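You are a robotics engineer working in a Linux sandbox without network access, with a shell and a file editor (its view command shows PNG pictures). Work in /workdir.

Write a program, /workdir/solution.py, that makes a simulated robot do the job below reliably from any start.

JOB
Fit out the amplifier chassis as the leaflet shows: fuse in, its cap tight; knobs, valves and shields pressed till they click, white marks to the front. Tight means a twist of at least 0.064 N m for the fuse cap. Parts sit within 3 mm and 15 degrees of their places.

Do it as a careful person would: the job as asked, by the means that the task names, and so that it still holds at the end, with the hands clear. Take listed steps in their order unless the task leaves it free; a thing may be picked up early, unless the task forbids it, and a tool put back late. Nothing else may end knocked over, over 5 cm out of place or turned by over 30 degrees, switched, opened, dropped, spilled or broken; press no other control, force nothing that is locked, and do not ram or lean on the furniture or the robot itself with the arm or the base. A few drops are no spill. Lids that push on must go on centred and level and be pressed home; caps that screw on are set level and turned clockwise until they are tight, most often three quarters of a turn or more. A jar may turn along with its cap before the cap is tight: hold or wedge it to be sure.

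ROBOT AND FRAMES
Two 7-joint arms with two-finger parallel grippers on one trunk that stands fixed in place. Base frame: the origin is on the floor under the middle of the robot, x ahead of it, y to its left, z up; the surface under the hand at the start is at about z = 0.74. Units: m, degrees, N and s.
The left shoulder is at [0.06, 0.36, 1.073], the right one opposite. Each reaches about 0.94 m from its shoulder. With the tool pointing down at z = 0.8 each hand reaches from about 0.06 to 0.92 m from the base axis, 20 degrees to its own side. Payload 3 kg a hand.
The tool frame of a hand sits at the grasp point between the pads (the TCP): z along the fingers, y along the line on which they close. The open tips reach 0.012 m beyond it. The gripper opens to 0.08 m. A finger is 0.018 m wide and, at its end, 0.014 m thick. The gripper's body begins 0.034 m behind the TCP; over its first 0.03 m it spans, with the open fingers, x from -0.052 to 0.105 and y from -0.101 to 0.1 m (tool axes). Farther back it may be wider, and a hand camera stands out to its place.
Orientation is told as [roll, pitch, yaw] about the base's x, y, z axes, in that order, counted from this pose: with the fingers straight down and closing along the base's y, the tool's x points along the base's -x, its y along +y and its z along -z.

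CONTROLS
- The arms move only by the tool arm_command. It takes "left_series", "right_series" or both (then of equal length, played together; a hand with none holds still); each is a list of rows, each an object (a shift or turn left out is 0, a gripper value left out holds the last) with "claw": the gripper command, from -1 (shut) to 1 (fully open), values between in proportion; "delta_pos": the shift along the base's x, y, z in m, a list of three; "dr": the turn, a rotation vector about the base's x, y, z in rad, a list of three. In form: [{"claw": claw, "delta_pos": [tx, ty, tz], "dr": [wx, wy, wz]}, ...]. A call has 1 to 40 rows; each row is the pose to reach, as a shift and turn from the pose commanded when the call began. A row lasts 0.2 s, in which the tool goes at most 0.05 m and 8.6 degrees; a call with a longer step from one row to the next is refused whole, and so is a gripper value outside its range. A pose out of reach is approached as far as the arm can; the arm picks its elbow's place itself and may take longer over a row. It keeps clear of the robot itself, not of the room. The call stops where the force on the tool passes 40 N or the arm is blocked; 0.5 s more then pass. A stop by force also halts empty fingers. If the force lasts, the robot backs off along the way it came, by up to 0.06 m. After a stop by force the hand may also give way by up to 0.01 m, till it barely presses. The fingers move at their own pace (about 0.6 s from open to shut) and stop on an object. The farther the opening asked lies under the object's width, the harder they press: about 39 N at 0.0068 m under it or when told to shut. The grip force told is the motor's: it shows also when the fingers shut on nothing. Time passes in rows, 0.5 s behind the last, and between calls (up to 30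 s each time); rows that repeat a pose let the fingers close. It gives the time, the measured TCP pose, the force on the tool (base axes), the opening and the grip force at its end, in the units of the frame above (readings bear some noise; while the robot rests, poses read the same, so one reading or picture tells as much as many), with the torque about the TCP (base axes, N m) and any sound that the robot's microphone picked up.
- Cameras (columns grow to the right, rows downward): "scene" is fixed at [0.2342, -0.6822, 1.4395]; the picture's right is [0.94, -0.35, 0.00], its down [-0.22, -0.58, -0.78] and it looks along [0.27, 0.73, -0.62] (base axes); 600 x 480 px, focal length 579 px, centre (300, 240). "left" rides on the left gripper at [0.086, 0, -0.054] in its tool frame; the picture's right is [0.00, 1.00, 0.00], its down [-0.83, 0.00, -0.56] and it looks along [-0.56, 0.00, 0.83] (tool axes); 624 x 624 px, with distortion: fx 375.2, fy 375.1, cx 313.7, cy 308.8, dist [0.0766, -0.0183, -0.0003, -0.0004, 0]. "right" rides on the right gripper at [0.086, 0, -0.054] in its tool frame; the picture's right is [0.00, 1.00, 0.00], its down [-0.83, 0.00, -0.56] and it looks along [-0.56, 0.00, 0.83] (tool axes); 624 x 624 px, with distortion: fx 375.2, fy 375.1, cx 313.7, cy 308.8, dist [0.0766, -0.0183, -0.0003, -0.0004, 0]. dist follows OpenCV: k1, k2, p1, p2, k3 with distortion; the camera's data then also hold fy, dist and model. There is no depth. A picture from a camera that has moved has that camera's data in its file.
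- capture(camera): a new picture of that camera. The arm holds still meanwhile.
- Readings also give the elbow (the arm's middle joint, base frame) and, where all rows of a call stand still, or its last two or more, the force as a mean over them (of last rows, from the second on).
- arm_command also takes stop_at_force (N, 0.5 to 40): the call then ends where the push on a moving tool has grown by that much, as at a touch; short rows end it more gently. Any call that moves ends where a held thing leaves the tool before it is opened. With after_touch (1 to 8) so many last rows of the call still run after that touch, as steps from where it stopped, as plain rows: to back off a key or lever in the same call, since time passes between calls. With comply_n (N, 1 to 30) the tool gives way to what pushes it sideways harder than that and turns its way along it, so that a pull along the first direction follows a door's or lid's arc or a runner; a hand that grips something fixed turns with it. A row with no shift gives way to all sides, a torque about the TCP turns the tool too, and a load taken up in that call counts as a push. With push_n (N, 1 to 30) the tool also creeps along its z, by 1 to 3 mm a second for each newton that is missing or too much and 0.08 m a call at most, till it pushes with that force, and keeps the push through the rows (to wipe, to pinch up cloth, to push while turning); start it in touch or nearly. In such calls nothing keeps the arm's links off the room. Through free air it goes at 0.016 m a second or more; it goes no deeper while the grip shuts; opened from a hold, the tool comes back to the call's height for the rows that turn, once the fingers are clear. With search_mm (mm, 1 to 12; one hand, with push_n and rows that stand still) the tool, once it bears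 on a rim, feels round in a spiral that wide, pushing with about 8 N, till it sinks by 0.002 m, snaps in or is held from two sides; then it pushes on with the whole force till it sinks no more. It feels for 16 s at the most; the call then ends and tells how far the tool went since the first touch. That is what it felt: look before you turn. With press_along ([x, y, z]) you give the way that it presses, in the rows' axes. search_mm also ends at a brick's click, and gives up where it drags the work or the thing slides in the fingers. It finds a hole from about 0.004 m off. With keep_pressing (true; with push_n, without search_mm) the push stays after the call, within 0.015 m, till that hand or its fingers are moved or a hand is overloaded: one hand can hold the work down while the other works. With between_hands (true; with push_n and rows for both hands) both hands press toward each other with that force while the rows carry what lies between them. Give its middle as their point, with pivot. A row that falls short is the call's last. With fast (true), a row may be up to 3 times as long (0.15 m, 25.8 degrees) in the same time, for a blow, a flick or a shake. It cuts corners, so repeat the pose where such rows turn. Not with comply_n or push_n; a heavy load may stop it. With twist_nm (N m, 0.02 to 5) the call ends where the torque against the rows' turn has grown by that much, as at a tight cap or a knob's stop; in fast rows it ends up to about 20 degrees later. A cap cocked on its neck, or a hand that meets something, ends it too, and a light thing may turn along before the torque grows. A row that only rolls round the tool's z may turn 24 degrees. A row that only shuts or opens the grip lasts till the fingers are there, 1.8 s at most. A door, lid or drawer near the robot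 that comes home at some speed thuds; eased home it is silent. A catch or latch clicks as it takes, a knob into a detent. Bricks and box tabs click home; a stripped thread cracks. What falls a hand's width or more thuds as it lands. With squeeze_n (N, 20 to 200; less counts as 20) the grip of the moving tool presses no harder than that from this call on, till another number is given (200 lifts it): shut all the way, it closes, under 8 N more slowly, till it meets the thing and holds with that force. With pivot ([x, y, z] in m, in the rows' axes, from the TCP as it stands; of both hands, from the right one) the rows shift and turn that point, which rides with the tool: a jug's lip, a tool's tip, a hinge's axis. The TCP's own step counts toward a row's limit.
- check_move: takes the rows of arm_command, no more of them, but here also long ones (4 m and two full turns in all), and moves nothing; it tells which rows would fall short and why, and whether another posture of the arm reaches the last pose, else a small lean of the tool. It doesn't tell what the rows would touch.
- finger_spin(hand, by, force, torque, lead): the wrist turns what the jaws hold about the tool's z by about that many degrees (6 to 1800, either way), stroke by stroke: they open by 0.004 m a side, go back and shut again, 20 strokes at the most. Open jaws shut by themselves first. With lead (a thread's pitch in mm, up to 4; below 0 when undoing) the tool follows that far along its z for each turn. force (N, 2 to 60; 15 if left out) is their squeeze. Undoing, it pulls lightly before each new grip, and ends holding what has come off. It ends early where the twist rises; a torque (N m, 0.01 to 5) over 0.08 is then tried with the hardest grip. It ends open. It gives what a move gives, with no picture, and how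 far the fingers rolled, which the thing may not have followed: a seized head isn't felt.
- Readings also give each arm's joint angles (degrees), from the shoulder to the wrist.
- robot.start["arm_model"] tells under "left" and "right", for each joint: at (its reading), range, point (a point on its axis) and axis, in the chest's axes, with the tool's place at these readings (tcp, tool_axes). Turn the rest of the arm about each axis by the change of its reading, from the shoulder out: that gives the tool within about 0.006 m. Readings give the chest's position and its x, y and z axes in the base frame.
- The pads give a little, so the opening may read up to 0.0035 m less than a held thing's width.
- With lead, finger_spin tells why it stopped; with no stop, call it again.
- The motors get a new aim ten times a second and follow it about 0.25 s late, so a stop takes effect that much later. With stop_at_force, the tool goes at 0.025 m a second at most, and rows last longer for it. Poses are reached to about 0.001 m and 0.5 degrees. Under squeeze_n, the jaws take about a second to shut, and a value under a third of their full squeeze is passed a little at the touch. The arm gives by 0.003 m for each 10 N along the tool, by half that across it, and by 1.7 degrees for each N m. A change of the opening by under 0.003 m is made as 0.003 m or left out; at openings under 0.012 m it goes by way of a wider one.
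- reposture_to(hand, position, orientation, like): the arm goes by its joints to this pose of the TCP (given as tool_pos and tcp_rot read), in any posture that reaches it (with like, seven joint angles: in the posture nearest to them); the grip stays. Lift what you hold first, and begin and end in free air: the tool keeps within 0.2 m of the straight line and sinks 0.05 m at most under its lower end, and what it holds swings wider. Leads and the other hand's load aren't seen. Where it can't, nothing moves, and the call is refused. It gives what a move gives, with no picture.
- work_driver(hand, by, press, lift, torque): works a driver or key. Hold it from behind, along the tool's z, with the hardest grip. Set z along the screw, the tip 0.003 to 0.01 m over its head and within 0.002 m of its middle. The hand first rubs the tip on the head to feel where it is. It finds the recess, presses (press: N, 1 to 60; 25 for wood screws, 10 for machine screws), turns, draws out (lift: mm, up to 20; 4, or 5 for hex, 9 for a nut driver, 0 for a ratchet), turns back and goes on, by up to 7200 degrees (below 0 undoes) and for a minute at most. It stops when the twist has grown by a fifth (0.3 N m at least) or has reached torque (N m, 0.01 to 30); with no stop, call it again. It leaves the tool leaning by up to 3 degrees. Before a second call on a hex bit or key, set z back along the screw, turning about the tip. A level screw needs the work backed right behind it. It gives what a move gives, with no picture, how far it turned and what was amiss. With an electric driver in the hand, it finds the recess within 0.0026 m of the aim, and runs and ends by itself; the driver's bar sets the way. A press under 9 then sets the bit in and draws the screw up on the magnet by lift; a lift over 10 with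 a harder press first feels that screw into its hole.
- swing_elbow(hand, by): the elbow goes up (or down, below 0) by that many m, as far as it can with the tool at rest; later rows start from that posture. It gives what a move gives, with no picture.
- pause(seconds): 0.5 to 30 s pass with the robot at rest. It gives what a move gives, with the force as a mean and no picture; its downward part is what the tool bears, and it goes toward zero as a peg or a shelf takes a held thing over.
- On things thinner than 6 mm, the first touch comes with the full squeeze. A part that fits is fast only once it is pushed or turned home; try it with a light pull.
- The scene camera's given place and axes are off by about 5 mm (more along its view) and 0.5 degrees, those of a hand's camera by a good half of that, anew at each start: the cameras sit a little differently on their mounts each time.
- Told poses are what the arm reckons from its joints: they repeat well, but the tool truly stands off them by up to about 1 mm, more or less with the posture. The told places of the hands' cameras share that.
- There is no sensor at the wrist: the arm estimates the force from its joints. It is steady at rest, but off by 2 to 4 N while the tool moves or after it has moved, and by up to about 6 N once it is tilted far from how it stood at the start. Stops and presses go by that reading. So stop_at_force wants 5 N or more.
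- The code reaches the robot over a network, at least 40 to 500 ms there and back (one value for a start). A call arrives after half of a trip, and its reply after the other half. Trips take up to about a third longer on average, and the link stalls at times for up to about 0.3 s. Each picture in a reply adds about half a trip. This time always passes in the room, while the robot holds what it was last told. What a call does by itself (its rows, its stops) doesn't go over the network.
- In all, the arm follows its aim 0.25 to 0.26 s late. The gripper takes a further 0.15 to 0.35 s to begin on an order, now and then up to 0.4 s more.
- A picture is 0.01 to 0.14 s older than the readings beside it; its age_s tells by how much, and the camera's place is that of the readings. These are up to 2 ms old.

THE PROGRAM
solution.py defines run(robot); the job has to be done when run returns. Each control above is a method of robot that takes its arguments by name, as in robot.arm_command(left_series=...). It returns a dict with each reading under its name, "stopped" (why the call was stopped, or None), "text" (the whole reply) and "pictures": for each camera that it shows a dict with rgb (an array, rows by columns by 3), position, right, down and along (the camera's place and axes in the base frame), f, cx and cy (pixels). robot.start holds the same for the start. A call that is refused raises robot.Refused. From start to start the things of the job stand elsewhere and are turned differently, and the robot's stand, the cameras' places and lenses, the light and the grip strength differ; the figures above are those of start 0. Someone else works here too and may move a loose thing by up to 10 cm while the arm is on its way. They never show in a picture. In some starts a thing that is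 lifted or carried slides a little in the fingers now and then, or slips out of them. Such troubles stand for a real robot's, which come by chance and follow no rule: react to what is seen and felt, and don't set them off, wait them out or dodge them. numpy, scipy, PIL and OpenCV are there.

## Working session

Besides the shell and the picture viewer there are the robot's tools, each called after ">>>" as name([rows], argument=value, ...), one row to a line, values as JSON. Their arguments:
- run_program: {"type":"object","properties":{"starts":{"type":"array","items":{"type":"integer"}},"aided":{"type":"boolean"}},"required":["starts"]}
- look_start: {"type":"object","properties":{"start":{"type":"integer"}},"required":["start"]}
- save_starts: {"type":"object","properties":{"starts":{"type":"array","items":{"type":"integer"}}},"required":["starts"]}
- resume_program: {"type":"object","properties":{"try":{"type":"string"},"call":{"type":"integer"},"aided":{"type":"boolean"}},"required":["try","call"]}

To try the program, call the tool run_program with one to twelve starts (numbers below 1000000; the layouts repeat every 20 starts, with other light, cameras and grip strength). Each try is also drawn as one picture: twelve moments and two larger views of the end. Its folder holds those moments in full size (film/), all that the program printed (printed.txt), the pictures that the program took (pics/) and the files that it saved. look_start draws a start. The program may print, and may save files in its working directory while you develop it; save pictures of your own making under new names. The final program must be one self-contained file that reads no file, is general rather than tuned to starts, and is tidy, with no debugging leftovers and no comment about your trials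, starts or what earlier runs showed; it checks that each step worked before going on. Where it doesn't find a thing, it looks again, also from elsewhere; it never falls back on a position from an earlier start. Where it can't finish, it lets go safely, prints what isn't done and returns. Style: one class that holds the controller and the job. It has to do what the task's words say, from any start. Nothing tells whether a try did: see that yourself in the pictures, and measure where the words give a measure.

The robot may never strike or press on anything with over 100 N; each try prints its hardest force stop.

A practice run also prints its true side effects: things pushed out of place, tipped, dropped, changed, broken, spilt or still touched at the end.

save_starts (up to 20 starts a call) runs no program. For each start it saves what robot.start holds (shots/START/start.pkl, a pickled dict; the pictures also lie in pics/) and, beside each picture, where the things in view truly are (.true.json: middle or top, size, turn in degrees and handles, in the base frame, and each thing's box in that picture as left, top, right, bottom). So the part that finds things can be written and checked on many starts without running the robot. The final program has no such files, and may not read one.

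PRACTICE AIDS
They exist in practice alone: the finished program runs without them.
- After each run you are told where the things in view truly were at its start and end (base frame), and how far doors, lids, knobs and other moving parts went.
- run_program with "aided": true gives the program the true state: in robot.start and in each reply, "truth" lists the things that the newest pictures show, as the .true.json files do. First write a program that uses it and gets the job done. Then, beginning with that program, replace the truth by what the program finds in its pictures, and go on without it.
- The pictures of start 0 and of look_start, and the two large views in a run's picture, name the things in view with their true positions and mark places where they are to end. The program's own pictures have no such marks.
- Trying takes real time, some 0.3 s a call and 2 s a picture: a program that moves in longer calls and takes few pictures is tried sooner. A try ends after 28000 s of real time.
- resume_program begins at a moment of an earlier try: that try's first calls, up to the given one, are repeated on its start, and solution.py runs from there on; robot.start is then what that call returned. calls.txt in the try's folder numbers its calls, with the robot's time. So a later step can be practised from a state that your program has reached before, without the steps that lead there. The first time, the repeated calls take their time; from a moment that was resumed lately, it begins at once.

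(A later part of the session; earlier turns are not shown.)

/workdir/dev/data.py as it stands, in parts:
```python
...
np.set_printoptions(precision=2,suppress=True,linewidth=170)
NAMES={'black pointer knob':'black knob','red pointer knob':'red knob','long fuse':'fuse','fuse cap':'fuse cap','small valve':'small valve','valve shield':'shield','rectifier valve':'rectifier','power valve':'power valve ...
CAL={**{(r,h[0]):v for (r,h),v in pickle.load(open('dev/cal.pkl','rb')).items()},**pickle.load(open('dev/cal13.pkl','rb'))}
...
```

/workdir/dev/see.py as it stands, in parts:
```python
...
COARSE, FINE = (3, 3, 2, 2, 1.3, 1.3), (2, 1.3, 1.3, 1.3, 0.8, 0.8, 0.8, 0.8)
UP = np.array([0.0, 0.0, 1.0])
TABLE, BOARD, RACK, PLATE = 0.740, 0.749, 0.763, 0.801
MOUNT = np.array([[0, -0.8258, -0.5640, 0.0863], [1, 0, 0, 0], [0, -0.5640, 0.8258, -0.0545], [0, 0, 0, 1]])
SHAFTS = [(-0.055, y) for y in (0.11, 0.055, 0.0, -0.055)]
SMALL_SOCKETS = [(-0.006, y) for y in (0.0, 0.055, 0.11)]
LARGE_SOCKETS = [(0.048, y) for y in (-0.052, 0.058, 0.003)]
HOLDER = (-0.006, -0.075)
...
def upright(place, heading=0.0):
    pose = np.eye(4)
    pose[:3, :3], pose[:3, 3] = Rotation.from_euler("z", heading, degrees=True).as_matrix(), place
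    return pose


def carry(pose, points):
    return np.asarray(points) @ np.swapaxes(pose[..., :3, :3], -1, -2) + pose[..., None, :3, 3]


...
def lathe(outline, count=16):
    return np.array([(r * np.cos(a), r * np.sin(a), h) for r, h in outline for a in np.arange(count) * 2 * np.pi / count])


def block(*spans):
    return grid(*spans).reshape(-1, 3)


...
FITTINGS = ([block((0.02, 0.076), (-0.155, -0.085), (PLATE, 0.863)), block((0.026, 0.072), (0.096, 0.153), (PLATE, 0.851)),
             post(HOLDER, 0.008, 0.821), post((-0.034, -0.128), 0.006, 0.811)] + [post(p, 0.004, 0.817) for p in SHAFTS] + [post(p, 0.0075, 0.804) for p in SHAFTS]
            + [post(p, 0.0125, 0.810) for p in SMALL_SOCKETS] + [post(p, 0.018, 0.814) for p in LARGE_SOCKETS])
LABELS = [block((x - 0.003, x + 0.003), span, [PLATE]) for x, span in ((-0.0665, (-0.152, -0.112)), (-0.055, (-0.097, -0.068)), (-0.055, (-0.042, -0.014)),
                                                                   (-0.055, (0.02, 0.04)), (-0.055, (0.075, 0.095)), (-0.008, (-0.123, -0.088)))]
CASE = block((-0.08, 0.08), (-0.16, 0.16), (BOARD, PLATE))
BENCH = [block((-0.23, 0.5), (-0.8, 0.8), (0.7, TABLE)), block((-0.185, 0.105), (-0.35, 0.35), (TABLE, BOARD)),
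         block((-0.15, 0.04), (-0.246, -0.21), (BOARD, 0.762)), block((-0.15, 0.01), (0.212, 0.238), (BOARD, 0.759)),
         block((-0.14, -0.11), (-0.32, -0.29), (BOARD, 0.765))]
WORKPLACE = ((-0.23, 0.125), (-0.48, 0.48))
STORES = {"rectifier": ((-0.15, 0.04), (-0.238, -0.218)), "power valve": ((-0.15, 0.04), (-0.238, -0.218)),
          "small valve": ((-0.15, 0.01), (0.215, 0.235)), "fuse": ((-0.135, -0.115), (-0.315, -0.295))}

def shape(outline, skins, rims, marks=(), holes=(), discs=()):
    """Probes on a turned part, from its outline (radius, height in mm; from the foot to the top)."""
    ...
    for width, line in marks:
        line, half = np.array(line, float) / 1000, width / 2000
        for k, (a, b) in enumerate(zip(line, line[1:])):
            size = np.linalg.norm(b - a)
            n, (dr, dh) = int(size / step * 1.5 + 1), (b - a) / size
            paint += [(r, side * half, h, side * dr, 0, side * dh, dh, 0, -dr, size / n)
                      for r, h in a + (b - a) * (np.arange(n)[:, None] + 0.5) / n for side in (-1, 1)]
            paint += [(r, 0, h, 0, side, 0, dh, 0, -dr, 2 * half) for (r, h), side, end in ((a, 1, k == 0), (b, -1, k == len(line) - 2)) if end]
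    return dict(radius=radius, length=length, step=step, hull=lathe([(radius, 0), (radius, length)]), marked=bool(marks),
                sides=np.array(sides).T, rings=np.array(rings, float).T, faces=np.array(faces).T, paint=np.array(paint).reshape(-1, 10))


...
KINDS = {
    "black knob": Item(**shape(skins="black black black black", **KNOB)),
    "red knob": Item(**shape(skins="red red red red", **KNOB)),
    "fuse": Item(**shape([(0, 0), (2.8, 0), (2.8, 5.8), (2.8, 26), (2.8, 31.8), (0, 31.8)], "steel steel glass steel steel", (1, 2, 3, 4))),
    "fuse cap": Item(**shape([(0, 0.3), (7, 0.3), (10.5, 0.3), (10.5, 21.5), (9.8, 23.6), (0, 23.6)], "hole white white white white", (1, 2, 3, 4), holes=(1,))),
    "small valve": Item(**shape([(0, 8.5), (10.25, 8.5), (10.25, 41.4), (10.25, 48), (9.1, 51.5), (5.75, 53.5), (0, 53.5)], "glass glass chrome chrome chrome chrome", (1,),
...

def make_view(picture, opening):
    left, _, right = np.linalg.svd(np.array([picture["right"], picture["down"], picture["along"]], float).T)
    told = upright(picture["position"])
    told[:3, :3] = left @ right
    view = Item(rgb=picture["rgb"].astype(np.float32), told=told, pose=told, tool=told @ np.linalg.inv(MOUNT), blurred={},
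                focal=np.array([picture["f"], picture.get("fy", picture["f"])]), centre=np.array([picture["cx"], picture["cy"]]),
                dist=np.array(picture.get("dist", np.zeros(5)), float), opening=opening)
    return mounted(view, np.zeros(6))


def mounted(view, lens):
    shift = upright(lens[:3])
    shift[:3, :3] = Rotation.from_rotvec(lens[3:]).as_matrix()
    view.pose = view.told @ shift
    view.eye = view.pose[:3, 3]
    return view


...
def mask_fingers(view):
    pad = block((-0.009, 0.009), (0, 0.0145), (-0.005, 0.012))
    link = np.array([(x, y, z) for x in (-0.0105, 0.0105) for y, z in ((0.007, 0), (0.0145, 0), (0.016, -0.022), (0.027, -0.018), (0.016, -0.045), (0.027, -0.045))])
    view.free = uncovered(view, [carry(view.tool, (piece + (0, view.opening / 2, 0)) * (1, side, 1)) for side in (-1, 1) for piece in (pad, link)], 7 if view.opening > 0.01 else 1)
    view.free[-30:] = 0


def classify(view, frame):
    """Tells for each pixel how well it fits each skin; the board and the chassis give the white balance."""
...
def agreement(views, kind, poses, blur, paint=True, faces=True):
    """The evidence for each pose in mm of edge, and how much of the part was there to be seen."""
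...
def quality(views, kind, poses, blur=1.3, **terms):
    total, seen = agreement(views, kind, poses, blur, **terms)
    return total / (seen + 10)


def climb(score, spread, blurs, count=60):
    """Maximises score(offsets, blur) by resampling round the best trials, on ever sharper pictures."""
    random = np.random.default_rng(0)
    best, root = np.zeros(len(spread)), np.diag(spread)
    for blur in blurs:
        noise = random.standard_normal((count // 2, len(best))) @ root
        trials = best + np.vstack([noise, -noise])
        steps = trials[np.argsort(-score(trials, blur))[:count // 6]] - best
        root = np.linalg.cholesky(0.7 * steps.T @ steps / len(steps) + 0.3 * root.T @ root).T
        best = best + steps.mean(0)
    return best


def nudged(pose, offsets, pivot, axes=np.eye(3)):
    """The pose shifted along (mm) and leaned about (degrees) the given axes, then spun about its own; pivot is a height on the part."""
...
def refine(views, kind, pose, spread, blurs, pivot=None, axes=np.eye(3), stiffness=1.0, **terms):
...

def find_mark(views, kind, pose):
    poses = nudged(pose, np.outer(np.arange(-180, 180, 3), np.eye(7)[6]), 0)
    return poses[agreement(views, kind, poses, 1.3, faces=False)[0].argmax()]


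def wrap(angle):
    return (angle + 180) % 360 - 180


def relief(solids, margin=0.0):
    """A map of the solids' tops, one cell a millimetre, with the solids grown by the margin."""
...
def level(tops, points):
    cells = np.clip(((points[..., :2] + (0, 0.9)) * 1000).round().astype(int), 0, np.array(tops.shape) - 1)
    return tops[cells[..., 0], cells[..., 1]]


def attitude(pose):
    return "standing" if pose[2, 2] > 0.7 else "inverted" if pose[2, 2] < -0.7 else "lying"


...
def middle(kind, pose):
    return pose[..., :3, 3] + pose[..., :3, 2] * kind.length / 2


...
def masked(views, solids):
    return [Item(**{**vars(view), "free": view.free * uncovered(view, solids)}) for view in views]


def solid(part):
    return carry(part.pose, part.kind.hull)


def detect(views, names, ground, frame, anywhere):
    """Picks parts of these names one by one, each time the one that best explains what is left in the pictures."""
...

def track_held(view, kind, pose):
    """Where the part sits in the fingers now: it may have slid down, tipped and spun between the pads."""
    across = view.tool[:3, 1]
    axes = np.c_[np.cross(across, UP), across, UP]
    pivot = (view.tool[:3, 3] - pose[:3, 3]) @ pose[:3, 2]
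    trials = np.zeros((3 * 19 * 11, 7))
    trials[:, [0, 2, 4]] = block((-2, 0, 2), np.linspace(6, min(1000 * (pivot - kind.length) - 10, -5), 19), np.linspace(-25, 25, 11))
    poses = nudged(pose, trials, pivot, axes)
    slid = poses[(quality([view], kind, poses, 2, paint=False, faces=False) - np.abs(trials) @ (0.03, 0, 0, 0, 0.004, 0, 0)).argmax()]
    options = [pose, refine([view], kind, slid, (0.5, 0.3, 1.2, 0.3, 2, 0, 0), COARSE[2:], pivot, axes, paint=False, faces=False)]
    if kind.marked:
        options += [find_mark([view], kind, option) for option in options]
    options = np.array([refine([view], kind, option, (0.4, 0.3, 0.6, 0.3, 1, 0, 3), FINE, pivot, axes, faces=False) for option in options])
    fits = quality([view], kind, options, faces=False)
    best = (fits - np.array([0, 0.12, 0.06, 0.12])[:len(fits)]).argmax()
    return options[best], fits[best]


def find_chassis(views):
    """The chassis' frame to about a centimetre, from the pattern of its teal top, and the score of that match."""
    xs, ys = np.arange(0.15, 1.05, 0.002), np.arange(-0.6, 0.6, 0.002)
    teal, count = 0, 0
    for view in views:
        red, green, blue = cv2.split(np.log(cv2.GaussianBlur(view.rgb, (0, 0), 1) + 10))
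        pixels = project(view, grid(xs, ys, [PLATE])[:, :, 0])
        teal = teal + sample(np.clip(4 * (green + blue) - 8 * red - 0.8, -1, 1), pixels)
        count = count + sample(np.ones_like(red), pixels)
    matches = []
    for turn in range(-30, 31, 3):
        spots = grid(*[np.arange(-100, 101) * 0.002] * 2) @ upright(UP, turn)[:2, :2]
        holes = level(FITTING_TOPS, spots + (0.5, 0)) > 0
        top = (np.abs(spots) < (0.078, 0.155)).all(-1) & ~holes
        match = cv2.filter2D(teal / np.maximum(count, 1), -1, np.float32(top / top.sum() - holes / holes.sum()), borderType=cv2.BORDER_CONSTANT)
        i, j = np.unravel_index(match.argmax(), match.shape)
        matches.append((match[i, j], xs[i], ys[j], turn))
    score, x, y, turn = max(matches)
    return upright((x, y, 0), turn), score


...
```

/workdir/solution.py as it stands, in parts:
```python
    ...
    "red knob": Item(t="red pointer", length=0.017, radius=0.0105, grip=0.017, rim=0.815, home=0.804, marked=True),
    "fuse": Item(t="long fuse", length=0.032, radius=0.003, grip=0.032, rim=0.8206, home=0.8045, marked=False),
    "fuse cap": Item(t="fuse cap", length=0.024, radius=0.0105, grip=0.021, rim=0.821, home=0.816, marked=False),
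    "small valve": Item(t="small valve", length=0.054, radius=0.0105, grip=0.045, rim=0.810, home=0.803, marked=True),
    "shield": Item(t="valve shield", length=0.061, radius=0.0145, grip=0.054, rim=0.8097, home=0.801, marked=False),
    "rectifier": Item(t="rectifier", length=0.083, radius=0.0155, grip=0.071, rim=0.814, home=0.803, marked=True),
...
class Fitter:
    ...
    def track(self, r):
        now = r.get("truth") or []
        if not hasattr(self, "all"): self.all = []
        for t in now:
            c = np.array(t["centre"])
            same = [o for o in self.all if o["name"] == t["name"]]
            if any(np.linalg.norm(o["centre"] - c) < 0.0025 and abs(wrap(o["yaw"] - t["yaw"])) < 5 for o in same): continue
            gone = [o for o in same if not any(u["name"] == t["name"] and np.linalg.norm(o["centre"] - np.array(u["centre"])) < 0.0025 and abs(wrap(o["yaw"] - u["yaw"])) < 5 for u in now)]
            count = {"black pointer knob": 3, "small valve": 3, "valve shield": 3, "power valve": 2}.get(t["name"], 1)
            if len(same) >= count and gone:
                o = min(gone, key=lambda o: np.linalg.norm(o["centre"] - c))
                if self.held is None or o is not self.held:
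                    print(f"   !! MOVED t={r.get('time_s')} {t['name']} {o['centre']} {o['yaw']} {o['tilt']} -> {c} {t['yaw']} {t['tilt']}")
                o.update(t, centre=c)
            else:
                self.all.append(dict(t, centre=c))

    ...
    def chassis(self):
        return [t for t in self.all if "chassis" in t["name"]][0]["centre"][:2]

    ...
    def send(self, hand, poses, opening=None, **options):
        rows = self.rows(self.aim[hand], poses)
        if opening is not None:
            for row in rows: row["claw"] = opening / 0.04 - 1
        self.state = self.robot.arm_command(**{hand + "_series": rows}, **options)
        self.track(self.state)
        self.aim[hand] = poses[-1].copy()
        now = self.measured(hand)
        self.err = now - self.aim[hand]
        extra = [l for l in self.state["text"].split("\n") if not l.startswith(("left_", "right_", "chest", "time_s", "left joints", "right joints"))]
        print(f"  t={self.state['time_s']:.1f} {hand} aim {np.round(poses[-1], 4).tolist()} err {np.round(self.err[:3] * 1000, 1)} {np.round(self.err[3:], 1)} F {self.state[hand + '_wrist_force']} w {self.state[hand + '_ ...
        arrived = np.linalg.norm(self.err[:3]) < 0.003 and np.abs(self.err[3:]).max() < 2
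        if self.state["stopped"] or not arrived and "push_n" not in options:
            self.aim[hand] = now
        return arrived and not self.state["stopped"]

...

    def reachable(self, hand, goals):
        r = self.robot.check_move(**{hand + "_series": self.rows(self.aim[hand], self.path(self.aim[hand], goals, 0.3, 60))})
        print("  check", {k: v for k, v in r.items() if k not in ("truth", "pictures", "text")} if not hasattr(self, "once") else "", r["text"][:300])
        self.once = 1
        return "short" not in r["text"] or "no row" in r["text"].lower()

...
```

```bash
cd /workdir; python - <<'EOF'
s=open('dev/see.py').read()
a=s.index('def track_held'); b=s.index('def find_chassis')
s=s[:a]+'''def track_held(view, kind, pose):
    """Where the part sits in the fingers now, and how well that fits: it may have slid down, tipped and spun between the pads."""
    across = view.tool[:3, 1]
    axes = np.c_[np.cross(across, UP), across, UP]
    pivot = (view.tool[:3, 3] - pose[:3, 3]) @ pose[:3, 2]
    outline = dict(paint=False, faces=False)
    trials = np.zeros((3 * 15 * 11, 7))
    trials[:, [0, 2, 4]] = block((-2, 0, 2), np.linspace(0, min(1000 * (pivot - kind.length) - 10, -5), 15), np.linspace(-25, 25, 11))
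    poses = nudged(pose, trials, pivot, axes)
    slid = poses[(quality([view], kind, poses, 2, **outline) - np.abs(trials) @ (0.03, 0, 0, 0, 0.004, 0, 0)).argmax()]
    options = np.array([refine([view], kind, option, spread, FINE, pivot, axes, **outline)
                        for option, spread in ((pose, (0.3, 0.3, 0.5, 0.3, 0.7, 0, 0)), (slid, (0.6, 0.3, 1.2, 0.3, 2, 0, 0)))])
    fits = quality([view], kind, options, **outline)
    best = int(fits[1] > fits[0] + 0.12)
    pose = find_mark([view], kind, options[best], 0.5) if kind.marked else options[best]
    return refine([view], kind, pose, (0.2, 0.2, 0.2, 0.2, 0.4, 0, 3), FINE[3:], pivot, axes, faces=False), fits[best]


'''+s[b:]
a=s.index('def find_mark'); b=s.index('def wrap')
s=s[:a]+'''def find_mark(views, kind, pose, stiffness=0.0):
    spins = np.arange(-180, 180, 3)
    poses = nudged(pose, np.outer(spins, np.eye(7)[6]), 0)
    return poses[(agreement(views, kind, poses, 1.3, faces=False)[0] - stiffness * np.abs(spins)).argmax()]


'''+s[b:]
s=s.replace('''def make_view(''','''# How each part is handled: height of the grip above its foot, the opening read on it, the foot's height on entering its seat
# and at home, the push that it takes, and its places in the leaflet's order.
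for name, grip, width, rim, home, push, places in (
        ("black knob", 0.017, 0.0211, 0.815, 0.804, 30, SHAFTS[:3]), ("red knob", 0.017, 0.0211, 0.815, 0.804, 30, SHAFTS[3:]),
        ("fuse", 0.031, 0.005, 0.821, 0.801, 0, [HOLDER]), ("fuse cap", 0.021, 0.020, 0.821, 0.813, 0, [HOLDER]),
        ("small valve", 0.045, 0.0201, 0.810, 0.803, 30, SMALL_SOCKETS), ("shield", 0.054, 0.0286, 0.810, 0.801, 30, SMALL_SOCKETS),
        ("rectifier", 0.071, 0.0258, 0.814, 0.803, 30, LARGE_SOCKETS[:1]), ("power valve", 0.087, 0.0289, 0.814, 0.803, 30, LARGE_SOCKETS[1:])):
    vars(KINDS[name]).update(grip=grip, width=width, rim=rim, home=home, push=push, places=places)


def make_view(''')
s=s.replace("hull=lathe([(radius, 0), (radius, length)])","hull=lathe([(radius, h) for h in np.linspace(0, length, 5)])")
open('dev/see.py','w').write(s)
EOF
cat > dev/act.py <<'EOF'


SHOULDERS = {"left": np.array([0.06, 0.36, 1.073]), "right": np.array([0.06, -0.36, 1.073])}
PARKED = {"left": np.array([0.40, 0.50, 1.10, 0, 0, 0]), "right": np.array([0.40, -0.50, 1.10, 0, 0, 0])}
LEAFLET = [block((0.15 + 0.025 * k, 0.45), (-0.45, 0.45), (TABLE, 0.80 + 0.055 * k)) for k in range(5)]
RISE = np.array([0, 0, 1.0, 0, 0, 0])
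YAWS = np.arange(-260, 261, 10.0)


def shell(*spans, step=0.007):
    points = block(*[np.linspace(a, b, int((b - a) / step) + 2) for a, b in spans])
    return points[((points == points.min(0)) | (points == points.max(0))).any(1) & (points[:, 2] > points[:, 2].min())]


BODY = np.vstack([shell((-0.02, 0.02), (-0.102, 0.102), (-0.075, -0.034)), shell((-0.052, -0.02), (-0.03, 0.03), (-0.082, -0.045)),
                  shell((0.078, 0.111), (-0.016, 0.016), (-0.083, -0.049)), shell((0.02, 0.08), (-0.008, 0.008), (-0.1, -0.07)),
                  lathe([(0.046, z) for z in (-0.107, -0.15, -0.2, -0.25)], 24)])
FINGER = shell((-0.01, 0.01), (0, 0.014), (-0.034, 0.012), step=0.005)
FINGER[:, 1] *= np.interp(FINGER[:, 2], (-0.022, 0.012), (1.86, 1))


def hand_points(opening):
    finger = FINGER + (0, opening / 2, 0)
    return np.vstack([BODY, finger, finger * (1, -1, 1)])


def matrix(poses):
    """The tool's frames at poses given as position, roll, pitch and yaw."""
    poses = np.asarray(poses, float)
    frames = np.tile(np.eye(4), (*poses.shape[:-1], 1, 1))
    frames[..., :3, :3] = Rotation.from_euler("xyz", poses[..., 3:], degrees=True).as_matrix() * (-1, 1, -1)
    frames[..., :3, 3] = poses[..., :3]
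    return frames


def heading(direction):
    return np.degrees(np.arctan2(direction[..., 1], direction[..., 0]))


def strain(hand, poses):
    """How awkward each pose is for the arm; infinite beyond its reach."""
    along = matrix(poses)[..., :3, 2]
    arm = poses[..., :3] - 0.207 * along - SHOULDERS[hand]
    span = np.hypot((arm * along).sum(-1), np.linalg.norm(np.cross(arm, along), axis=-1) - 0.088)
    twist = np.abs((heading(arm) - poses[..., 5]) * (1 if hand == "right" else -1) + 45)
    cost = 20 * np.maximum(span - 0.62, 0) + np.maximum(twist - 130, 0) / 30 + np.abs(poses[..., 5]) / 180
    return np.where((span < 0.712) & (twist < 160), cost, np.inf)


def hardship(hand, poses, opening, maps):
    """The strain of each pose, plus a cost for coming near the obstacles in the maps (of growing margin)."""
    cost = strain(hand, poses)
    possible = np.isfinite(cost)
    if possible.any():
        points = carry(matrix(poses[possible]), hand_points(opening))
        for tops, penalty in zip(maps, (np.inf, 1.5, 1)):
            cost[possible] += np.where((points[..., 2] < level(tops, points)).any(1), penalty, 0)
    return cost


def gripped(tool, pose):
    """The part's pose in the tool's frame, centred between the pads as they force it to be."""
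    grip = np.linalg.inv(tool) @ pose
    along = grip[:3, 2] * (1, 0, 1) / np.linalg.norm(grip[[0, 2], 2])
    across = np.cross(along, grip[:3, 0])
    across /= np.linalg.norm(across)
    grip[:3] = np.c_[np.cross(across, along), across, along, grip[:3, 3] * (1, 0, 1)]
    return grip


def lean(grip):
    """The tool's pitch at which the part stands upright."""
    return np.degrees(np.arctan2(grip[0, 2], -grip[2, 2]))


def placing(grip, foot, pitch, yaws):
    """The tool's poses that put the held part's foot there."""
    poses = np.array([(0, 0, 0, 0, pitch, yaw) for yaw in yaws], float)
    poses[:, :3] = foot - (matrix(poses) @ grip)[:, :3, 3]
    return poses


def mark_yaw(grip, front):
    """The tool's yaw at which the upright part's white mark points along front."""
    return wrap(heading(front) - heading((matrix((0, 0, 0, 0, lean(grip), 0)) @ grip)[:3, 0]))


class Fitter:
    """Fits out the amplifier chassis with two arms, guided by the hands' cameras."""

    def __init__(self, robot):
        self.robot, self.state = robot, robot.start
        self.aim = {hand: np.r_[self.state[hand + "_tool_pos"], self.state[hand + "_tcp_rot"]] for hand in SHOULDERS}
        self.opening = dict.fromkeys(SHOULDERS, 0.08)
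        self.lens = {hand: np.zeros(6) for hand in SHOULDERS}
        self.bench = self.chassis = None
        self.loose, self.fitted, self.mirages = [], [], []
        self.held = self.grip = None
        self.drift = np.zeros(6)

    # What stands where

    def fixed(self):
        return [carry(self.bench, piece) for piece in BENCH] + [carry(self.chassis, piece) for piece in [CASE] + FITTINGS]

    def obstacles(self, skip=None):
        parts = [solid(part) for part in self.loose + self.fitted if part is not skip and part is not self.held]
        return self.fixed() + [carry(self.bench, piece) for piece in LEAFLET] + parts

    def maps(self, skip=None):
        solids = self.obstacles(skip)
        return [relief(solids, margin) for margin in (0.002, 0.005, 0.009)]

    def seat(self, place, height):
        return carry(self.chassis, [(*place, height)])[0]

    def front(self):
        return -self.chassis[:3, 0]

    # Moving

    def measured(self, hand):
        pose = np.r_[self.state[hand + "_tool_pos"], self.state[hand + "_tcp_rot"]]
        pose[5] = self.aim[hand][5] + wrap(pose[5] - self.aim[hand][5])
        return pose

    def path(self, start, goals, step, turn=8.0):
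        poses = []
        for goal in goals:
            count = int(max(np.linalg.norm(goal[:3] - start[:3]) / step, np.linalg.norm(goal[3:] - start[3:]) / turn)) + 1
            poses += list(np.linspace(start, goal, count + 1)[1:])
            start = goal
        return poses

    def rows(self, hand, poses):
        turns = Rotation.from_matrix(matrix(poses)[:, :3, :3] @ matrix(self.aim[hand])[:3, :3].T).as_rotvec()
        return [{"delta_pos": (pose[:3] - self.aim[hand][:3]).tolist(), "dr": turn.tolist()} for pose, turn in zip(poses, turns)]

    def send(self, hand, poses, opening=None, **options):
        """Plays the poses as one call, and tells whether the hand got to the last."""
        rows = self.rows(hand, poses)
        if opening is not None:
            self.opening[hand] = opening
            rows = [dict(row, claw=opening / 0.04 - 1) for row in rows]
        self.state = self.robot.arm_command(**{hand + "_series": rows}, **options)
        self.aim[hand] = poses[-1].copy()
        error = self.measured(hand) - poses[-1]
        arrived = not self.state["stopped"] and np.linalg.norm(error[:3]) < 0.003 and np.abs(error[3:]).max() < 2
        if not arrived:
            self.aim[hand] += error
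        return arrived

    def move(self, hand, *goals, step=0.045, **options):
        poses = self.path(self.aim[hand], goals, step)
        return all(self.send(hand, poses[k:k + 40], **options) for k in range(0, len(poses), 40))

    def hold(self, hand, rows=1, **options):
        return self.send(hand, [self.aim[hand]] * rows, **options)

    def rise(self, hand, by):
        goal = self.aim[hand] + by * RISE
        return self.move(hand, goal, step=0.025) or not self.state["stopped"] and self.move(hand, goal, step=0.025)

    def reachable(self, hand, goals):
        poses = self.path(self.aim[hand], goals, 0.3, 60)
        return "every row is in reach" in self.robot.check_move(**{hand + "_series": self.rows(hand, poses)})["text"]

    def route(self, hand, start, goal):
        """Up, across above everything in the way, and down."""
        points = np.vstack([hand_points(self.opening[hand]), hand_points(0.08)[len(BODY):]])
        if self.held:
            points = np.vstack([points, carry(self.grip, self.held.kind.hull)])
        flat = np.array([start] + self.path(start, [goal], 0.012, 4)) * (1 - RISE)
        points = carry(matrix(flat), points)
        height = 0.003 + (np.maximum(level(relief(self.obstacles(), 0.012), points), 0.825) - points[..., 2]).max()
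        return [flat[0] + max(height, start[2]) * RISE, flat[-1] + max(height, goal[2]) * RISE, goal]

    def travel(self, hand, goal, opening=None):
        for other in SHOULDERS:
            if other != hand and np.linalg.norm((self.aim[other] - PARKED[other])[:3]) > 0.03 and goal is not PARKED[hand]:
                self.travel(other, PARKED[other])
        up, across, down = self.route(hand, self.aim[hand], goal)
        if opening is None:
            return self.move(hand, up, across, down)
        return (up[2] - self.aim[hand][2] < 0.002 or self.move(hand, up)) and self.move(hand, across, down, opening=opening)

    def holding(self, hand):
        return abs(self.state[hand + "_gripper_width"] - self.held.kind.width) < min(0.004, self.held.kind.width / 2)

    # Looking

    def picture(self, hand):
        view = make_view(self.robot.capture(camera=hand)["pictures"][hand], self.state[hand + "_gripper_width"])
        mask_fingers(mounted(view, self.lens[hand]))
        self.drift = np.r_[view.tool[:3, 3] - self.measured(hand)[:3], 0, 0, 0]
        view.ground = relief(self.fixed())
        classify(view, self.chassis)
        return view

    def look(self, hand, eye, pitch, yaw=0):
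        """A picture from this place, or from as near it as the arm gets."""
        pose = np.array([0, 0, 0, 0, pitch, yaw], float)
        pose[:3] = eye - (matrix(pose) @ MOUNT)[:3, 3]
        for _ in range(40):
            if np.isinf(strain(hand, pose)):
                inward = (SHOULDERS[hand] - pose[:3])[:2]
                pose[:2] += 0.005 * inward / np.linalg.norm(inward)
        self.travel(hand, pose, opening=0.08)
        return self.picture(hand)

    def survey(self, hand, x=-0.14, ys=(0.33, 0.18, 0.03), pitch=15):
        side = 1 if hand == "left" else -1
        return [self.look(hand, carry(self.bench, [(x, side * y, 1.05)])[0], pitch, heading(self.bench[:3, 0])) for y in ys]

    def follow_chassis(self, frame):
        for part in self.fitted:
            part.pose = frame @ np.linalg.inv(self.chassis) @ part.pose
        self.chassis = frame

    def locate(self, hand, view):
        """Brings the chassis' frame in line with the ticks in this picture."""
        frame, _, ticks = calibrate([view], self.chassis, self.lens[hand], 1, 0.005)
        if ticks:
            self.follow_chassis(frame)
        return ticks

    def get_bearings(self):
        """Finds the chassis, calibrates both hands' cameras on it and lists the parts."""
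        self.chassis = self.bench = find_chassis([make_view(self.state["pictures"][hand], 0.08) for hand in SHOULDERS])[0]
        views = []
        for hand, side in (("left", 1), ("right", -1)):
            for _ in range(3):
                mine = self.survey(hand)
                self.chassis = self.bench = find_chassis(views + mine)[0] if not views else self.chassis
                for yaw in (-80 * side, 30 * side):
                    eye = self.seat((-0.03, 0.02 + 0.02 * side), 0.98) - 0.1 * upright(UP, yaw)[:3, 0]
                    mine.append(self.look(hand, eye, -5, yaw))
                frame, lens, ticks = calibrate(mine, self.chassis, self.lens[hand], 0, 0.012)
                if ticks >= 15:
                    break
            else:
                return False
            self.chassis, self.bench, self.lens[hand] = frame, frame, lens
            views += [mounted(view, lens) for view in mine]
        for view in views:
            view.ground = relief(self.fixed())
            classify(view, self.chassis)
        self.take_stock(views)
        return True

    def take_stock(self, views):
        """Checks the loose parts against the pictures, and looks in them for those that are missing."""
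        self.loose = [part for part in self.loose if observe(views, part, 2) > 0.3]
        for anywhere in (False, True):
            known = self.loose + self.fitted
            missing = [name for name, kind in KINDS.items() for _ in kind.places[sum(part.name == name for part in known):]]
            covered = [carry(self.chassis, piece) for piece in FITTINGS + LABELS] + [solid(part) for part in known + self.mirages]
            found = detect(masked(views, covered), missing, views[0].ground, self.bench, anywhere) if missing else []
            for part in found:
                observe(views, part, 1)
            self.loose += found

    def search(self, name):
        """The next loose part of this kind; looks for it again, also from elsewhere, if there is none."""
        for stands in ([], [{}], [dict(x=-0.26, ys=(0.36, 0.12), pitch=20), dict(x=0.0, ys=(0.36, 0.12), pitch=25)]):
            if stands:
                self.take_stock([view for hand in SHOULDERS for stand in stands for view in self.survey(hand, **stand)])
            parts = [part for part in self.loose if part.name == name]
            if parts:
                return max(parts, key=lambda part: (part.pose[2, 3] > PLATE - 0.005, attitude(part.pose) == "standing", -part.pose[0, 3]))
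        return None

    # Planning

    def grasps(self, part, pitches):
        """The tool's poses that straddle the part near its upper end."""
        kind, way = part.kind, attitude(part.pose)
        point = carry(part.pose, [(kind.length - kind.grip if way == "inverted" else kind.grip) * UP])[0]
        yaws = YAWS
        if way == "lying":
            yaws = heading(part.pose[:3, 2]) + np.arange(-360, 361, 180)
        poses = np.array([(*point, 0, pitch, yaw) for pitch in pitches for yaw in yaws])
        floor = point[2] - kind.radius - 0.001 if way == "lying" else solid(part)[:, 2].min()
        poses[:, 2] += np.maximum(floor + 0.0028 - carry(matrix(poses), FINGER)[..., 2].min(1), 0)
        return poses

    def stations(self, part):
        """Free level spots on the board and the chassis to set a part down on."""
        spots = carry(self.bench, block(np.arange(-0.165, 0.09, 0.005), np.arange(-0.33, 0.33, 0.005), [0]))
        spots[:, 2] = level(relief(self.obstacles(part)), spots)
        around = level(relief(self.obstacles(part), 0.001), spots[:, None] + lathe([(r, 0) for r in (0.008, 0.016, part.kind.radius + 0.012)]))
        spots = spots[(np.ptp(around, axis=1) < 0.001) & (np.abs(spots[:, 2:] - (BOARD, PLATE)).min(1) < 0.001)]
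        room = relief(self.obstacles(part), 0.045)
        chosen = []
        for spot in sorted(spots, key=lambda spot: (level(room, spot) > spot[2] + 0.02) + np.linalg.norm((spot - self.seat((-0.13, 0), 0))[:2])):
            if all(np.linalg.norm(spot - other) > 0.05 for other in chosen):
                chosen.append(spot)
        return chosen[:12]

    def transfers(self, part, feet, way, maps, final):
        """The ways to take the part and put it down standing or lying with its foot at one of these points, the easiest first."""
        kind, found = part.kind, []
        turning = way != attitude(part.pose)
        takes = self.grasps(part, np.arange(-45, 56, 5) if turning else (0, -10, -20, -30, 15))
        for hand in SHOULDERS:
            costs = hardship(hand, takes, kind.width + 0.014, maps) + np.abs(takes[:, 4]) / 15
            for k in np.argsort(costs)[:min(np.isfinite(costs).sum(), 150 if final else 30)]:
                grip = gripped(matrix(takes[k]), part.pose)
                pitch = lean(grip) if way == "standing" else lean(grip) - np.copysign(90, lean(grip))
                if abs(pitch) > (35 if final else 70):
                    continue
                yaws = YAWS if final else YAWS[::2]
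                if final and kind.marked:
                    yaws = mark_yaw(grip, self.front()) + np.array([-360, 0, 360])
                for foot in feet:
                    puts = placing(grip, foot, pitch, yaws)
                    if not final:
                        puts[:, 2] += np.maximum(foot[2] - (way == "lying") * kind.radius + 0.0028 - carry(matrix(puts), FINGER)[..., 2].min(1), 0)
                    total = costs[k] + hardship(hand, puts, kind.width + 0.008, maps) + abs(pitch) / 15 + np.abs(yaws - takes[k, 5]) / 360
                    total += (kind.marked and final) * (grip[0, 0] < 0.3) * 0.7
                    found += [Item(cost=cost, hand=hand, take=takes[k], put=put, grip=grip, way=way, final=final)
                              for cost, put in zip(total, puts) if cost < np.inf]
        return sorted(found, key=lambda transfer: transfer.cost)

    def plans(self, part, place, maps, stops):
        """First transfers that lead to the seat by way of so many stops on the bench."""
        if not stops:
            if attitude(part.pose) == "standing":
                yield from self.transfers(part, [self.seat(place, part.kind.home)], "standing", maps, True)[:40:4]
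            return
        for way in ("standing", "lying")[:stops]:
            feet = np.array(self.stations(part)) + (way == "lying") * part.kind.radius * UP
            tried = []
            for transfer in self.transfers(part, feet, way, maps, False):
                pose = matrix(transfer.put) @ transfer.grip
                turn = pose[:3, 2 if way == "lying" else 0] * (way == "lying" or part.kind.marked)
                if len(tried) < 12 and all(np.linalg.norm(pose[:3, 3] - foot) > 0.03 or np.linalg.norm(turn - other) > 0.7 for foot, other in tried):
                    tried.append((pose[:3, 3], turn))
                    if next(self.plans(Item(**{**vars(part), "pose": pose}), place, maps, stops - 1), None):
                        yield transfer

    def plan(self, part, place):
        maps = self.maps(part)
        for stops in range(3):
            for transfer in self.plans(part, place, maps, stops):
                take, put = transfer.take, transfer.put
                if self.reachable(transfer.hand, [take + 0.1 * RISE, take, take + 0.1 * RISE, put + 0.07 * RISE, put]):
                    return transfer
        return None

    # Handling

    def take(self, part, transfer):
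        """Goes down on the part under the camera's eye, and grips it; gives up if it isn't as planned."""
        hand, kind, planned, views = transfer.hand, part.kind, part.pose, []
        pose = transfer.take.copy()
        for height in (0.10, 0.035):
            if not (self.move(hand, pose + height * RISE) if views else self.travel(hand, pose + height * RISE, kind.width + 0.014)):
                return False
            views.append(self.picture(hand))
            before = part.pose
            if observe(views[-1:], part, 3 / len(views)) < 0.3 or np.linalg.norm(middle(kind, part.pose) - middle(kind, before)) > 0.012 / len(views) ** 2:
                self.loose.remove(part)
                self.robot.pause(seconds=3)
                return False
            pose[:2] = (transfer.take[:3] + middle(kind, part.pose) - middle(kind, planned))[:2]
        observe(views, part, 1)
        telling = 2 if attitude(planned) == "lying" or not kind.marked else 0
        if np.linalg.norm(middle(kind, part.pose) - middle(kind, planned)) > 0.005 or part.pose[:3, telling] @ planned[:3, telling] < 0.99:
            return False
        grasps = self.grasps(part, [pose[4]])
        pose[:3] = grasps[0, :3]
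        if attitude(part.pose) == "lying":
            pose = grasps[np.abs(grasps[:, 5] - pose[5]).argmin()]
        if not self.move(hand, pose - self.drift + 0.03 * RISE, pose - self.drift, step=0.01, stop_at_force=10):
            self.rise(hand, 0.04)
            return False
        self.hold(hand, opening=0.0)
        self.held = part
        if not self.holding(hand):
            self.let_go(hand, lost=True)
            return False
        view = self.picture(hand)
        part.pose = view.tool @ gripped(view.tool, part.pose)
        part.pose = refine([view], kind, part.pose, (0.5, 0.2, 0.2, 0.2, 0.7, 0, 3), FINE, kind.grip, view.tool[:3, :3], faces=False)
        self.grip = gripped(view.tool, part.pose)
        return True

    def let_go(self, hand, lost=False):
        part = self.held
        part.pose = matrix(self.measured(hand) + self.drift) @ self.grip if not lost else part.pose
        self.hold(hand, opening=part.kind.width + 0.008)
        self.held = self.grip = None
        if lost:
            self.loose.remove(part)
        self.rise(hand, 0.04)

    def check_grip(self, hand):
        """Looks at the held part and at the chassis behind it; tells whether the part is still there."""
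        if not self.holding(hand):
            return False
        view = self.picture(hand)
        self.locate(hand, view)
        pose, fit = track_held(view, self.held.kind, view.tool @ self.grip)
        self.grip = gripped(view.tool, pose)
        return True

    def aligned(self, foot, yaw, marked):
        """The pose to command so that the held part stands upright on this point, near this yaw."""
        if marked:
            yaw += wrap(mark_yaw(self.grip, self.front()) - yaw)
        return placing(self.grip, foot, lean(self.grip), [yaw])[0] - self.drift

    def foot_height(self, hand):
        return (matrix(self.measured(hand) + self.drift) @ self.grip)[2, 3]

    def set_down(self, transfer):
        hand, kind = transfer.hand, self.held.kind
        goal = matrix(transfer.put) @ transfer.grip
        if not self.travel(hand, transfer.put + 0.02 * RISE) or not self.check_grip(hand):
            return self.let_go(hand, lost=True)
        pose = self.aligned(goal[:3, 3], transfer.put[5], False) if transfer.way == "standing" else transfer.put
        self.move(hand, pose + 0.008 * RISE)
        self.move(hand, pose - 0.0015 * RISE, step=0.001, stop_at_force=5)
        self.let_go(hand)

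    def enter(self, hand, place, yaw):
        """Lines the held part up over its seat and feels it in, as far as it goes without force."""
        kind = self.held.kind
        above = level(relief(self.obstacles()), self.seat(place, 0)) + 0.014
        if not self.travel(hand, self.aligned(self.seat(place, above), yaw, kind.marked)):
            return False
        for _ in range(3):
            if not self.check_grip(hand):
                return False
            pose = self.aligned(self.seat(place, above), yaw, kind.marked)
            if np.linalg.norm((pose - self.aim[hand]) / (0.0015, 0.0015, 0.003, 2, 2, 6)) < 1:
                break
            self.move(hand, pose)
        bottom = kind.home + (0.004 if self.held.name == "fuse" else 0)
        self.move(hand, pose, pose - (above - bottom) * RISE, step=0.002, stop_at_force=6)
        for options in (dict(rows=5, push_n=kind.push / 3 or 6), dict(rows=3, push_n=10, search_mm=5)):
            if self.holding(hand) and self.foot_height(hand) > kind.rim - 0.0035:
                self.hold(hand, press_along=[0, 0, -1], **options)
                self.aim[hand] = self.measured(hand)
        return self.holding(hand) and self.foot_height(hand) < kind.rim - 0.003

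    def press(self, hand, place):
        """Turns the white mark to the front, if it has slipped, and pushes the part home."""
        kind = self.held.kind
        if kind.marked and self.check_grip(hand):
            turn = wrap(mark_yaw(self.grip, self.front()) - self.aim[hand][5])
            if abs(turn) > 5:
                foot = (matrix(self.aim[hand]) @ self.grip)[:3, 3]
                self.move(hand, placing(self.grip, foot, self.aim[hand][4], [self.aim[hand][5] + turn])[0])
        self.move(hand, self.aim[hand] - (self.foot_height(hand) - kind.home + 0.012) * RISE, step=0.001, stop_at_force=kind.push)

    def tighten(self, hand, part):
        """Screws the cap down, stroke by stroke, until the pads' twist has risen twice in a row."""
        twists = []
        start = np.r_[self.seat(HOLDER, 0.8345), 0, 0, heading(-self.front()) + 5] - self.drift
        self.move(hand, start + 0.04 * RISE, opening=0.03)
        for _ in range(20):
            self.move(hand, start, opening=0.029, step=0.02)
            self.hold(hand, opening=0.0)
            self.send(hand, [start - np.eye(6)[5] * turn for turn in (16, 32, 48, 65, 65, 65)])
            twists.append(self.state[hand + "_wrist_torque"][2])
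            self.hold(hand, opening=0.029)
            tight = len(twists) > 6 and min(twists[-2:]) > np.median(twists[:5]) + 0.1
            if tight:
                break
        self.rise(hand, 0.04)
        return tight

    def seated(self, hand, part, place, slack=0.0):
        """Looks whether the released part sits home on its place with its mark to the front."""
        view = self.picture(hand)
        self.locate(hand, view)
        kind, start = part.kind, part.pose
        poses = np.array([upright(self.seat(place, kind.home + height), heading(start[:3, 0])) for height in np.arange(-0.001, 0.02, 0.001)])
        pose = poses[quality([view], kind, poses, paint=False).argmax()]
        pose = refine([view], kind, pose, (0.3, 0.3, 0.5, 0.3, 0.3, 0, 0), FINE, paint=False, faces=False)
        if kind.marked:
            pose = refine([view], kind, find_mark([view], kind, pose, 0.3), (0.3, 0.3, 0.3, 0.3, 0.3, 0, 3), FINE[3:], faces=False)
        part.pose, fit = pose, quality([view], kind, pose[None])[0]
        askew = abs(wrap(heading(pose[:3, 0]) - heading(self.front()))) * kind.marked
        print("   seated?", round(fit, 2), round(1000 * (pose[2, 3] - kind.home), 1), round(askew, 1))
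        return fit > 0.3 and pose[2, 3] < kind.home + slack + 0.002 and askew < 10

    def fit(self, name, place):
        for _ in range(10):
            part = self.search(name)
            transfer = part and self.plan(part, place)
            if not transfer:
                return False
            hand = transfer.hand
            if not self.take(part, transfer):
                continue
            if not transfer.final:
                self.set_down(transfer)
                continue
            if self.enter(hand, place, transfer.put[5]) and part.kind.push:
                self.press(hand, place)
            self.let_go(hand, lost=not self.holding(hand))
            if not any(other is part for other in self.loose):
                continue
            if name == "fuse cap" and not (self.seated(hand, part, place, 0.003) and self.tighten(hand, part)):
                continue
            if self.seated(hand, part, place):
                self.loose.remove(part)
                self.fitted.append(part)
                return True
        return False

    def run(self):
        steps = [(name, place) for name, kind in KINDS.items() for place in kind.places]
        undone = []
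        if not self.get_bearings():
            print("Not done: nothing is fitted, the chassis wasn't found.")
            return
        for name, place in steps:
            if any(place == other for _, other in undone) or not self.fit(name, place):
                undone.append((name, place))
        for hand in SHOULDERS:
            self.travel(hand, PARKED[hand])
        print("Not done: " + ", ".join(name for name, _ in undone) if undone else "All parts are fitted.")


def run(robot):
    Fitter(robot).run()
EOF
cat > dev/debug.py <<'EOF'


# ---- development add-on
import pickle, time, functools
np.set_printoptions(precision=2, suppress=True, linewidth=170)
LOG = open("log.txt", "w", buffering=1)
SUMMARY = []
_print = print
def print(*a): _print(*a, file=LOG)
NAMES={'black pointer knob':'black knob','red pointer knob':'red knob','long fuse':'fuse','fuse cap':'fuse cap','small valve':'small valve','valve shield':'shield','rectifier valve':'rectifier','power valve':'power valve'}
def pp(pose): return f"[{' '.join(f'{1000*v:.1f}' for v in pose[:3])} | {' '.join(f'{v:.1f}' for v in pose[3:])}]"
def describe(self, part, pose=None):
    pose = part.pose if pose is None else pose
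    c = middle(part.kind, pose); rel = (np.linalg.inv(self.chassis) @ np.r_[c, 1])[:3] * 1000
    tilt = np.degrees(np.arccos(np.clip(pose[2, 2], -1, 1)))
    s = f"{part.name} rel {np.round(rel, 1)} tilt {tilt:.1f} mark {heading(pose[:3, 0 if tilt < 45 else 2]):.0f}"
    T = [t for t in getattr(self, "truth", []) if NAMES.get(t["name"]) == part.name]
    if T:
        t = min(T, key=lambda t: np.linalg.norm(c - t["centre"])); s += f" | err {np.round((c - t['centre']) * 1000, 1)} true tilt {t['tilt']} mark {wrap(t['yaw'] - 90):.0f}"
    return s
def patch(name):
    def deco(f):
        old = getattr(Fitter, name)
        setattr(Fitter, name, lambda self, *a, **k: f(self, functools.partial(old, self), *a, **k))
    return deco
@patch("send")
def _(self, old, hand, poses, opening=None, **o):
    r = old(hand, poses, opening, **o); st = self.state
    extra = [l for l in st["text"].split("\n") if not l.startswith(("left_", "right_", "chest", "time_s", "left joints", "right joints"))]
    print(f"    t={st['time_s']:.1f} {hand[0]} n{len(poses)} {pp(poses[-1])} err {pp(self.measured(hand) - poses[-1])} F {st[hand + '_wrist_force']} Tz {st[hand + '_wrist_torque'][2]} w {st[hand + '_gripper_width']}", opening if opening is not None else "", o or "", extra or "", "" if r else "NOT")
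    if st.get("truth"): self.truth = st["truth"]
    if "heard" in st["text"] and "snap" not in st["text"]: SUMMARY.append(f"t={st['time_s']:.0f} {[l for l in extra if 'heard' in l]}")
    return r
@patch("picture")
def _(self, old, hand):
    cap = self.robot.capture
    class Spy:
        def capture(_, camera):
            r = cap(camera=camera); self.last = r
            if r.get("truth"): self.truth = r["truth"]
            return r
    robot, self.robot = self.robot, Spy()
    try: view = old(hand)
    finally: self.robot = robot
    self.shots = getattr(self, "shots", -1) + 1; self.view = view
    pic = dict(self.last["pictures"][hand]); pic["rgb"] = cv2.imencode(".png", pic["rgb"])[1] if SAVE else None
    pickle.dump(dict(pic=pic, hand=hand, w=view.opening, lens=self.lens[hand], chassis=self.chassis, bench=self.bench, truth=self.last.get("truth"), grip=self.grip,
                     held=self.held and self.held.name, loose=[(p.name, p.pose) for p in self.loose], fitted=[(p.name, p.pose) for p in self.fitted]), open(f"v{self.shots:03d}.pkl", "wb"))
    print(f"    picture {self.shots} drift {self.drift[:3] * 1000}")
    return view
_observe = observe
def observe(views, part, spread):
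    q = _observe(views, part, spread); print(f"   observe x{len(views)} q {q:.2f}", describe(ME, part)); return q
_track = track_held
def track_held(view, kind, pose):
    new, q = _track(view, kind, pose)
    a, b = gripped(view.tool, pose), gripped(view.tool, new)
    d = (b - a)[:3, 3] * 1000; sp = wrap(mark_yaw(b, np.eye(3)[0]) - mark_yaw(a, np.eye(3)[0])) * kind.marked
    print(f"   track q {q:.2f} foot shift {d} lean {lean(a):.1f}->{lean(b):.1f} spin {sp:.1f}", describe(ME, ME.held, new))
    if np.abs(d).max() > 1.5 or abs(sp) > 5: SUMMARY.append(f"t={ME.state['time_s']:.0f} slid {ME.held.name} {np.round(d, 1)} lean {lean(b) - lean(a):.0f} spin {sp:.0f}")
    return new, q
_calibrate = calibrate
def calibrate(views, frame, lens, trust, reach):
    r = _calibrate(views, frame, lens, trust, reach)
    print(f"   ticks {r[2]} shift {(r[0] - frame)[:2, 3] * 1000} yaw {heading(r[0][:3, 0]):.2f}", "" if trust else r[1] * 1000); return r
@patch("plan")
def _(self, old, part, place):
    t0 = time.time(); r = old(part, place)
    print(f"  plan {time.time() - t0:.1f}s", describe(self, part), r and f"{r.hand} cost {r.cost:.1f} {r.way} final {r.final} {pp(r.take)} -> {pp(r.put)}")
    self.tries += 1
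    return r
@patch("reachable")
def _(self, old, hand, goals):
    r = old(hand, goals)
    if not r: print("   unreachable", hand, pp(goals[1]), pp(goals[-1]))
    return r
@patch("take_stock")
def _(self, old, views):
    t0 = time.time(); old(views); print(f"  stock {time.time() - t0:.0f}s: {len(self.loose)} loose"); SUMMARY.append(f"t={self.state['time_s']:.0f} stock {len(self.loose)}+{len(self.fitted)}")
@patch("fit")
def _(self, old, name, place):
    print("==", name, place); self.tries = 0; r = old(name, place)
    if not r or self.tries > 1: SUMMARY.append(f"t={self.state['time_s']:.0f} {name} {place} {'ok' if r else 'FAILED'} after {self.tries} plans")
    return r
SAVE = True
def run(robot):
    global ME
    ME = Fitter(robot); t0 = time.time()
    try: ME.run()
    finally:
        _print("; ".join(SUMMARY)); _print(f"fitted {len(ME.fitted)} sim {ME.state['time_s']:.0f}s real {time.time() - t0:.0f}s")
EOF
cat > dev/build.sh <<'EOF'
cd /workdir; cat dev/see.py dev/act.py > dev/core.py
if [ "$1" = final ]; then cp dev/core.py solution.py; else cat dev/core.py dev/debug.py $@ > solution.py; fi
python -m pyflakes dev/core.py 2>/dev/null; python -c "
import ast;ast.parse(open('solution.py').read())
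import sys; sys.path.insert(0,'dev'); import core; print(len(core.BODY),len(core.FINGER))"
EOF
sh dev/build.sh
```

```text
1125 168
```

```bash
cd /workdir; sed -i 's/self.loose.remove(part)/self.forget(part)/' dev/act.py; python - <<'EOF'
s=open('dev/act.py').read()
s=s.replace('''    def seat(self, place''','''    def forget(self, part):
        self.loose = [other for other in self.loose if other is not part]

    def seat(self, place''')
open('dev/act.py','w').write(s)
EOF
sh dev/build.sh
```

```text
1125 168
```

>>> run_program(starts=[144], aided=true)

```text
start 144: the program ran to its end; ended at 500 s after 305 calls; force stops 0; side effects: none; picture: runs/014_start144/film.png
truly, at the start (base frame, m): long fuse middle [0.515, -0.385, 0.765], turned -90.0 degrees; black pointer knob middle [0.5, 0.01, 0.757], turned -90.0 degrees; black pointer knob middle [0.5, -0.16, 0.757], turned -55.0 degrees; black pointer knob middle [0.5, -0.047, 0.757], turned -120.0 degrees; red pointer knob middle [0.5, -0.104, 0.757], turned -80.0 degrees; small valve middle [0.51, 0.145, 0.779], turned -90.0 degrees; valve shield middle [0.51, 0.22, 0.779], turned -90.0 degrees; small valve middle [0.57, 0.145, 0.779], turned -120.0 degrees; valve shield middle [0.57, 0.22, 0.779], turned -90.0 degrees; small valve middle [0.63, 0.145, 0.779], turned -75.0 degrees; valve shield middle [0.63, 0.22, 0.779], turned -90.0 degrees; power valve middle [0.655, -0.308, 0.8], turned -70.0 degrees; power valve middle [0.585, -0.308, 0.8], turned -90.0 degrees; rectifier valve middle [0.515, -0.308, 0.792], turned -125.0 degrees; fuse cap middle [0.497, -0.229, 0.761], turned 34.0 degrees; amplifier chassis middle [0.64, -0.08, 0.806], turned -90.0 degrees
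truly, at the end (base frame, m): long fuse middle [0.515, -0.385, 0.765], turned -90.0 degrees; black pointer knob middle [0.586, 0.029, 0.813], turned -94.0 degrees; black pointer knob middle [0.586, -0.026, 0.813], turned -92.0 degrees; black pointer knob middle [0.586, -0.081, 0.813], turned -90.0 degrees; red pointer knob middle [0.586, -0.136, 0.813], turned -90.0 degrees; valve shield middle [0.635, -0.081, 0.832], turned -90.0 degrees; small valve middle [0.635, -0.026, 0.83], turned -90.0 degrees; valve shield middle [0.635, -0.026, 0.832], turned -130.0 degrees; small valve middle [0.635, 0.029, 0.83], turned -92.0 degrees; valve shield middle [0.635, 0.029, 0.832], turned -50.0 degrees; rectifier valve middle [0.689, -0.133, 0.846], turned -94.0 degrees; fuse cap middle [0.497, -0.229, 0.761], turned 34.0 degrees; label feeder middle [0.656, 0.59, 0.777], turned -90.0 degrees
t=34 stock 15+0; t=139 stock 13+2; t=190 black knob (-0.055, 0.0) ok after 3 plans; t=214 fuse (-0.006, -0.075) FAILED after 1 plans; t=327 slid small valve [ 3.5  0.  -0.3] lean -7 spin -1
fitted 13 sim 500s real 662s
```

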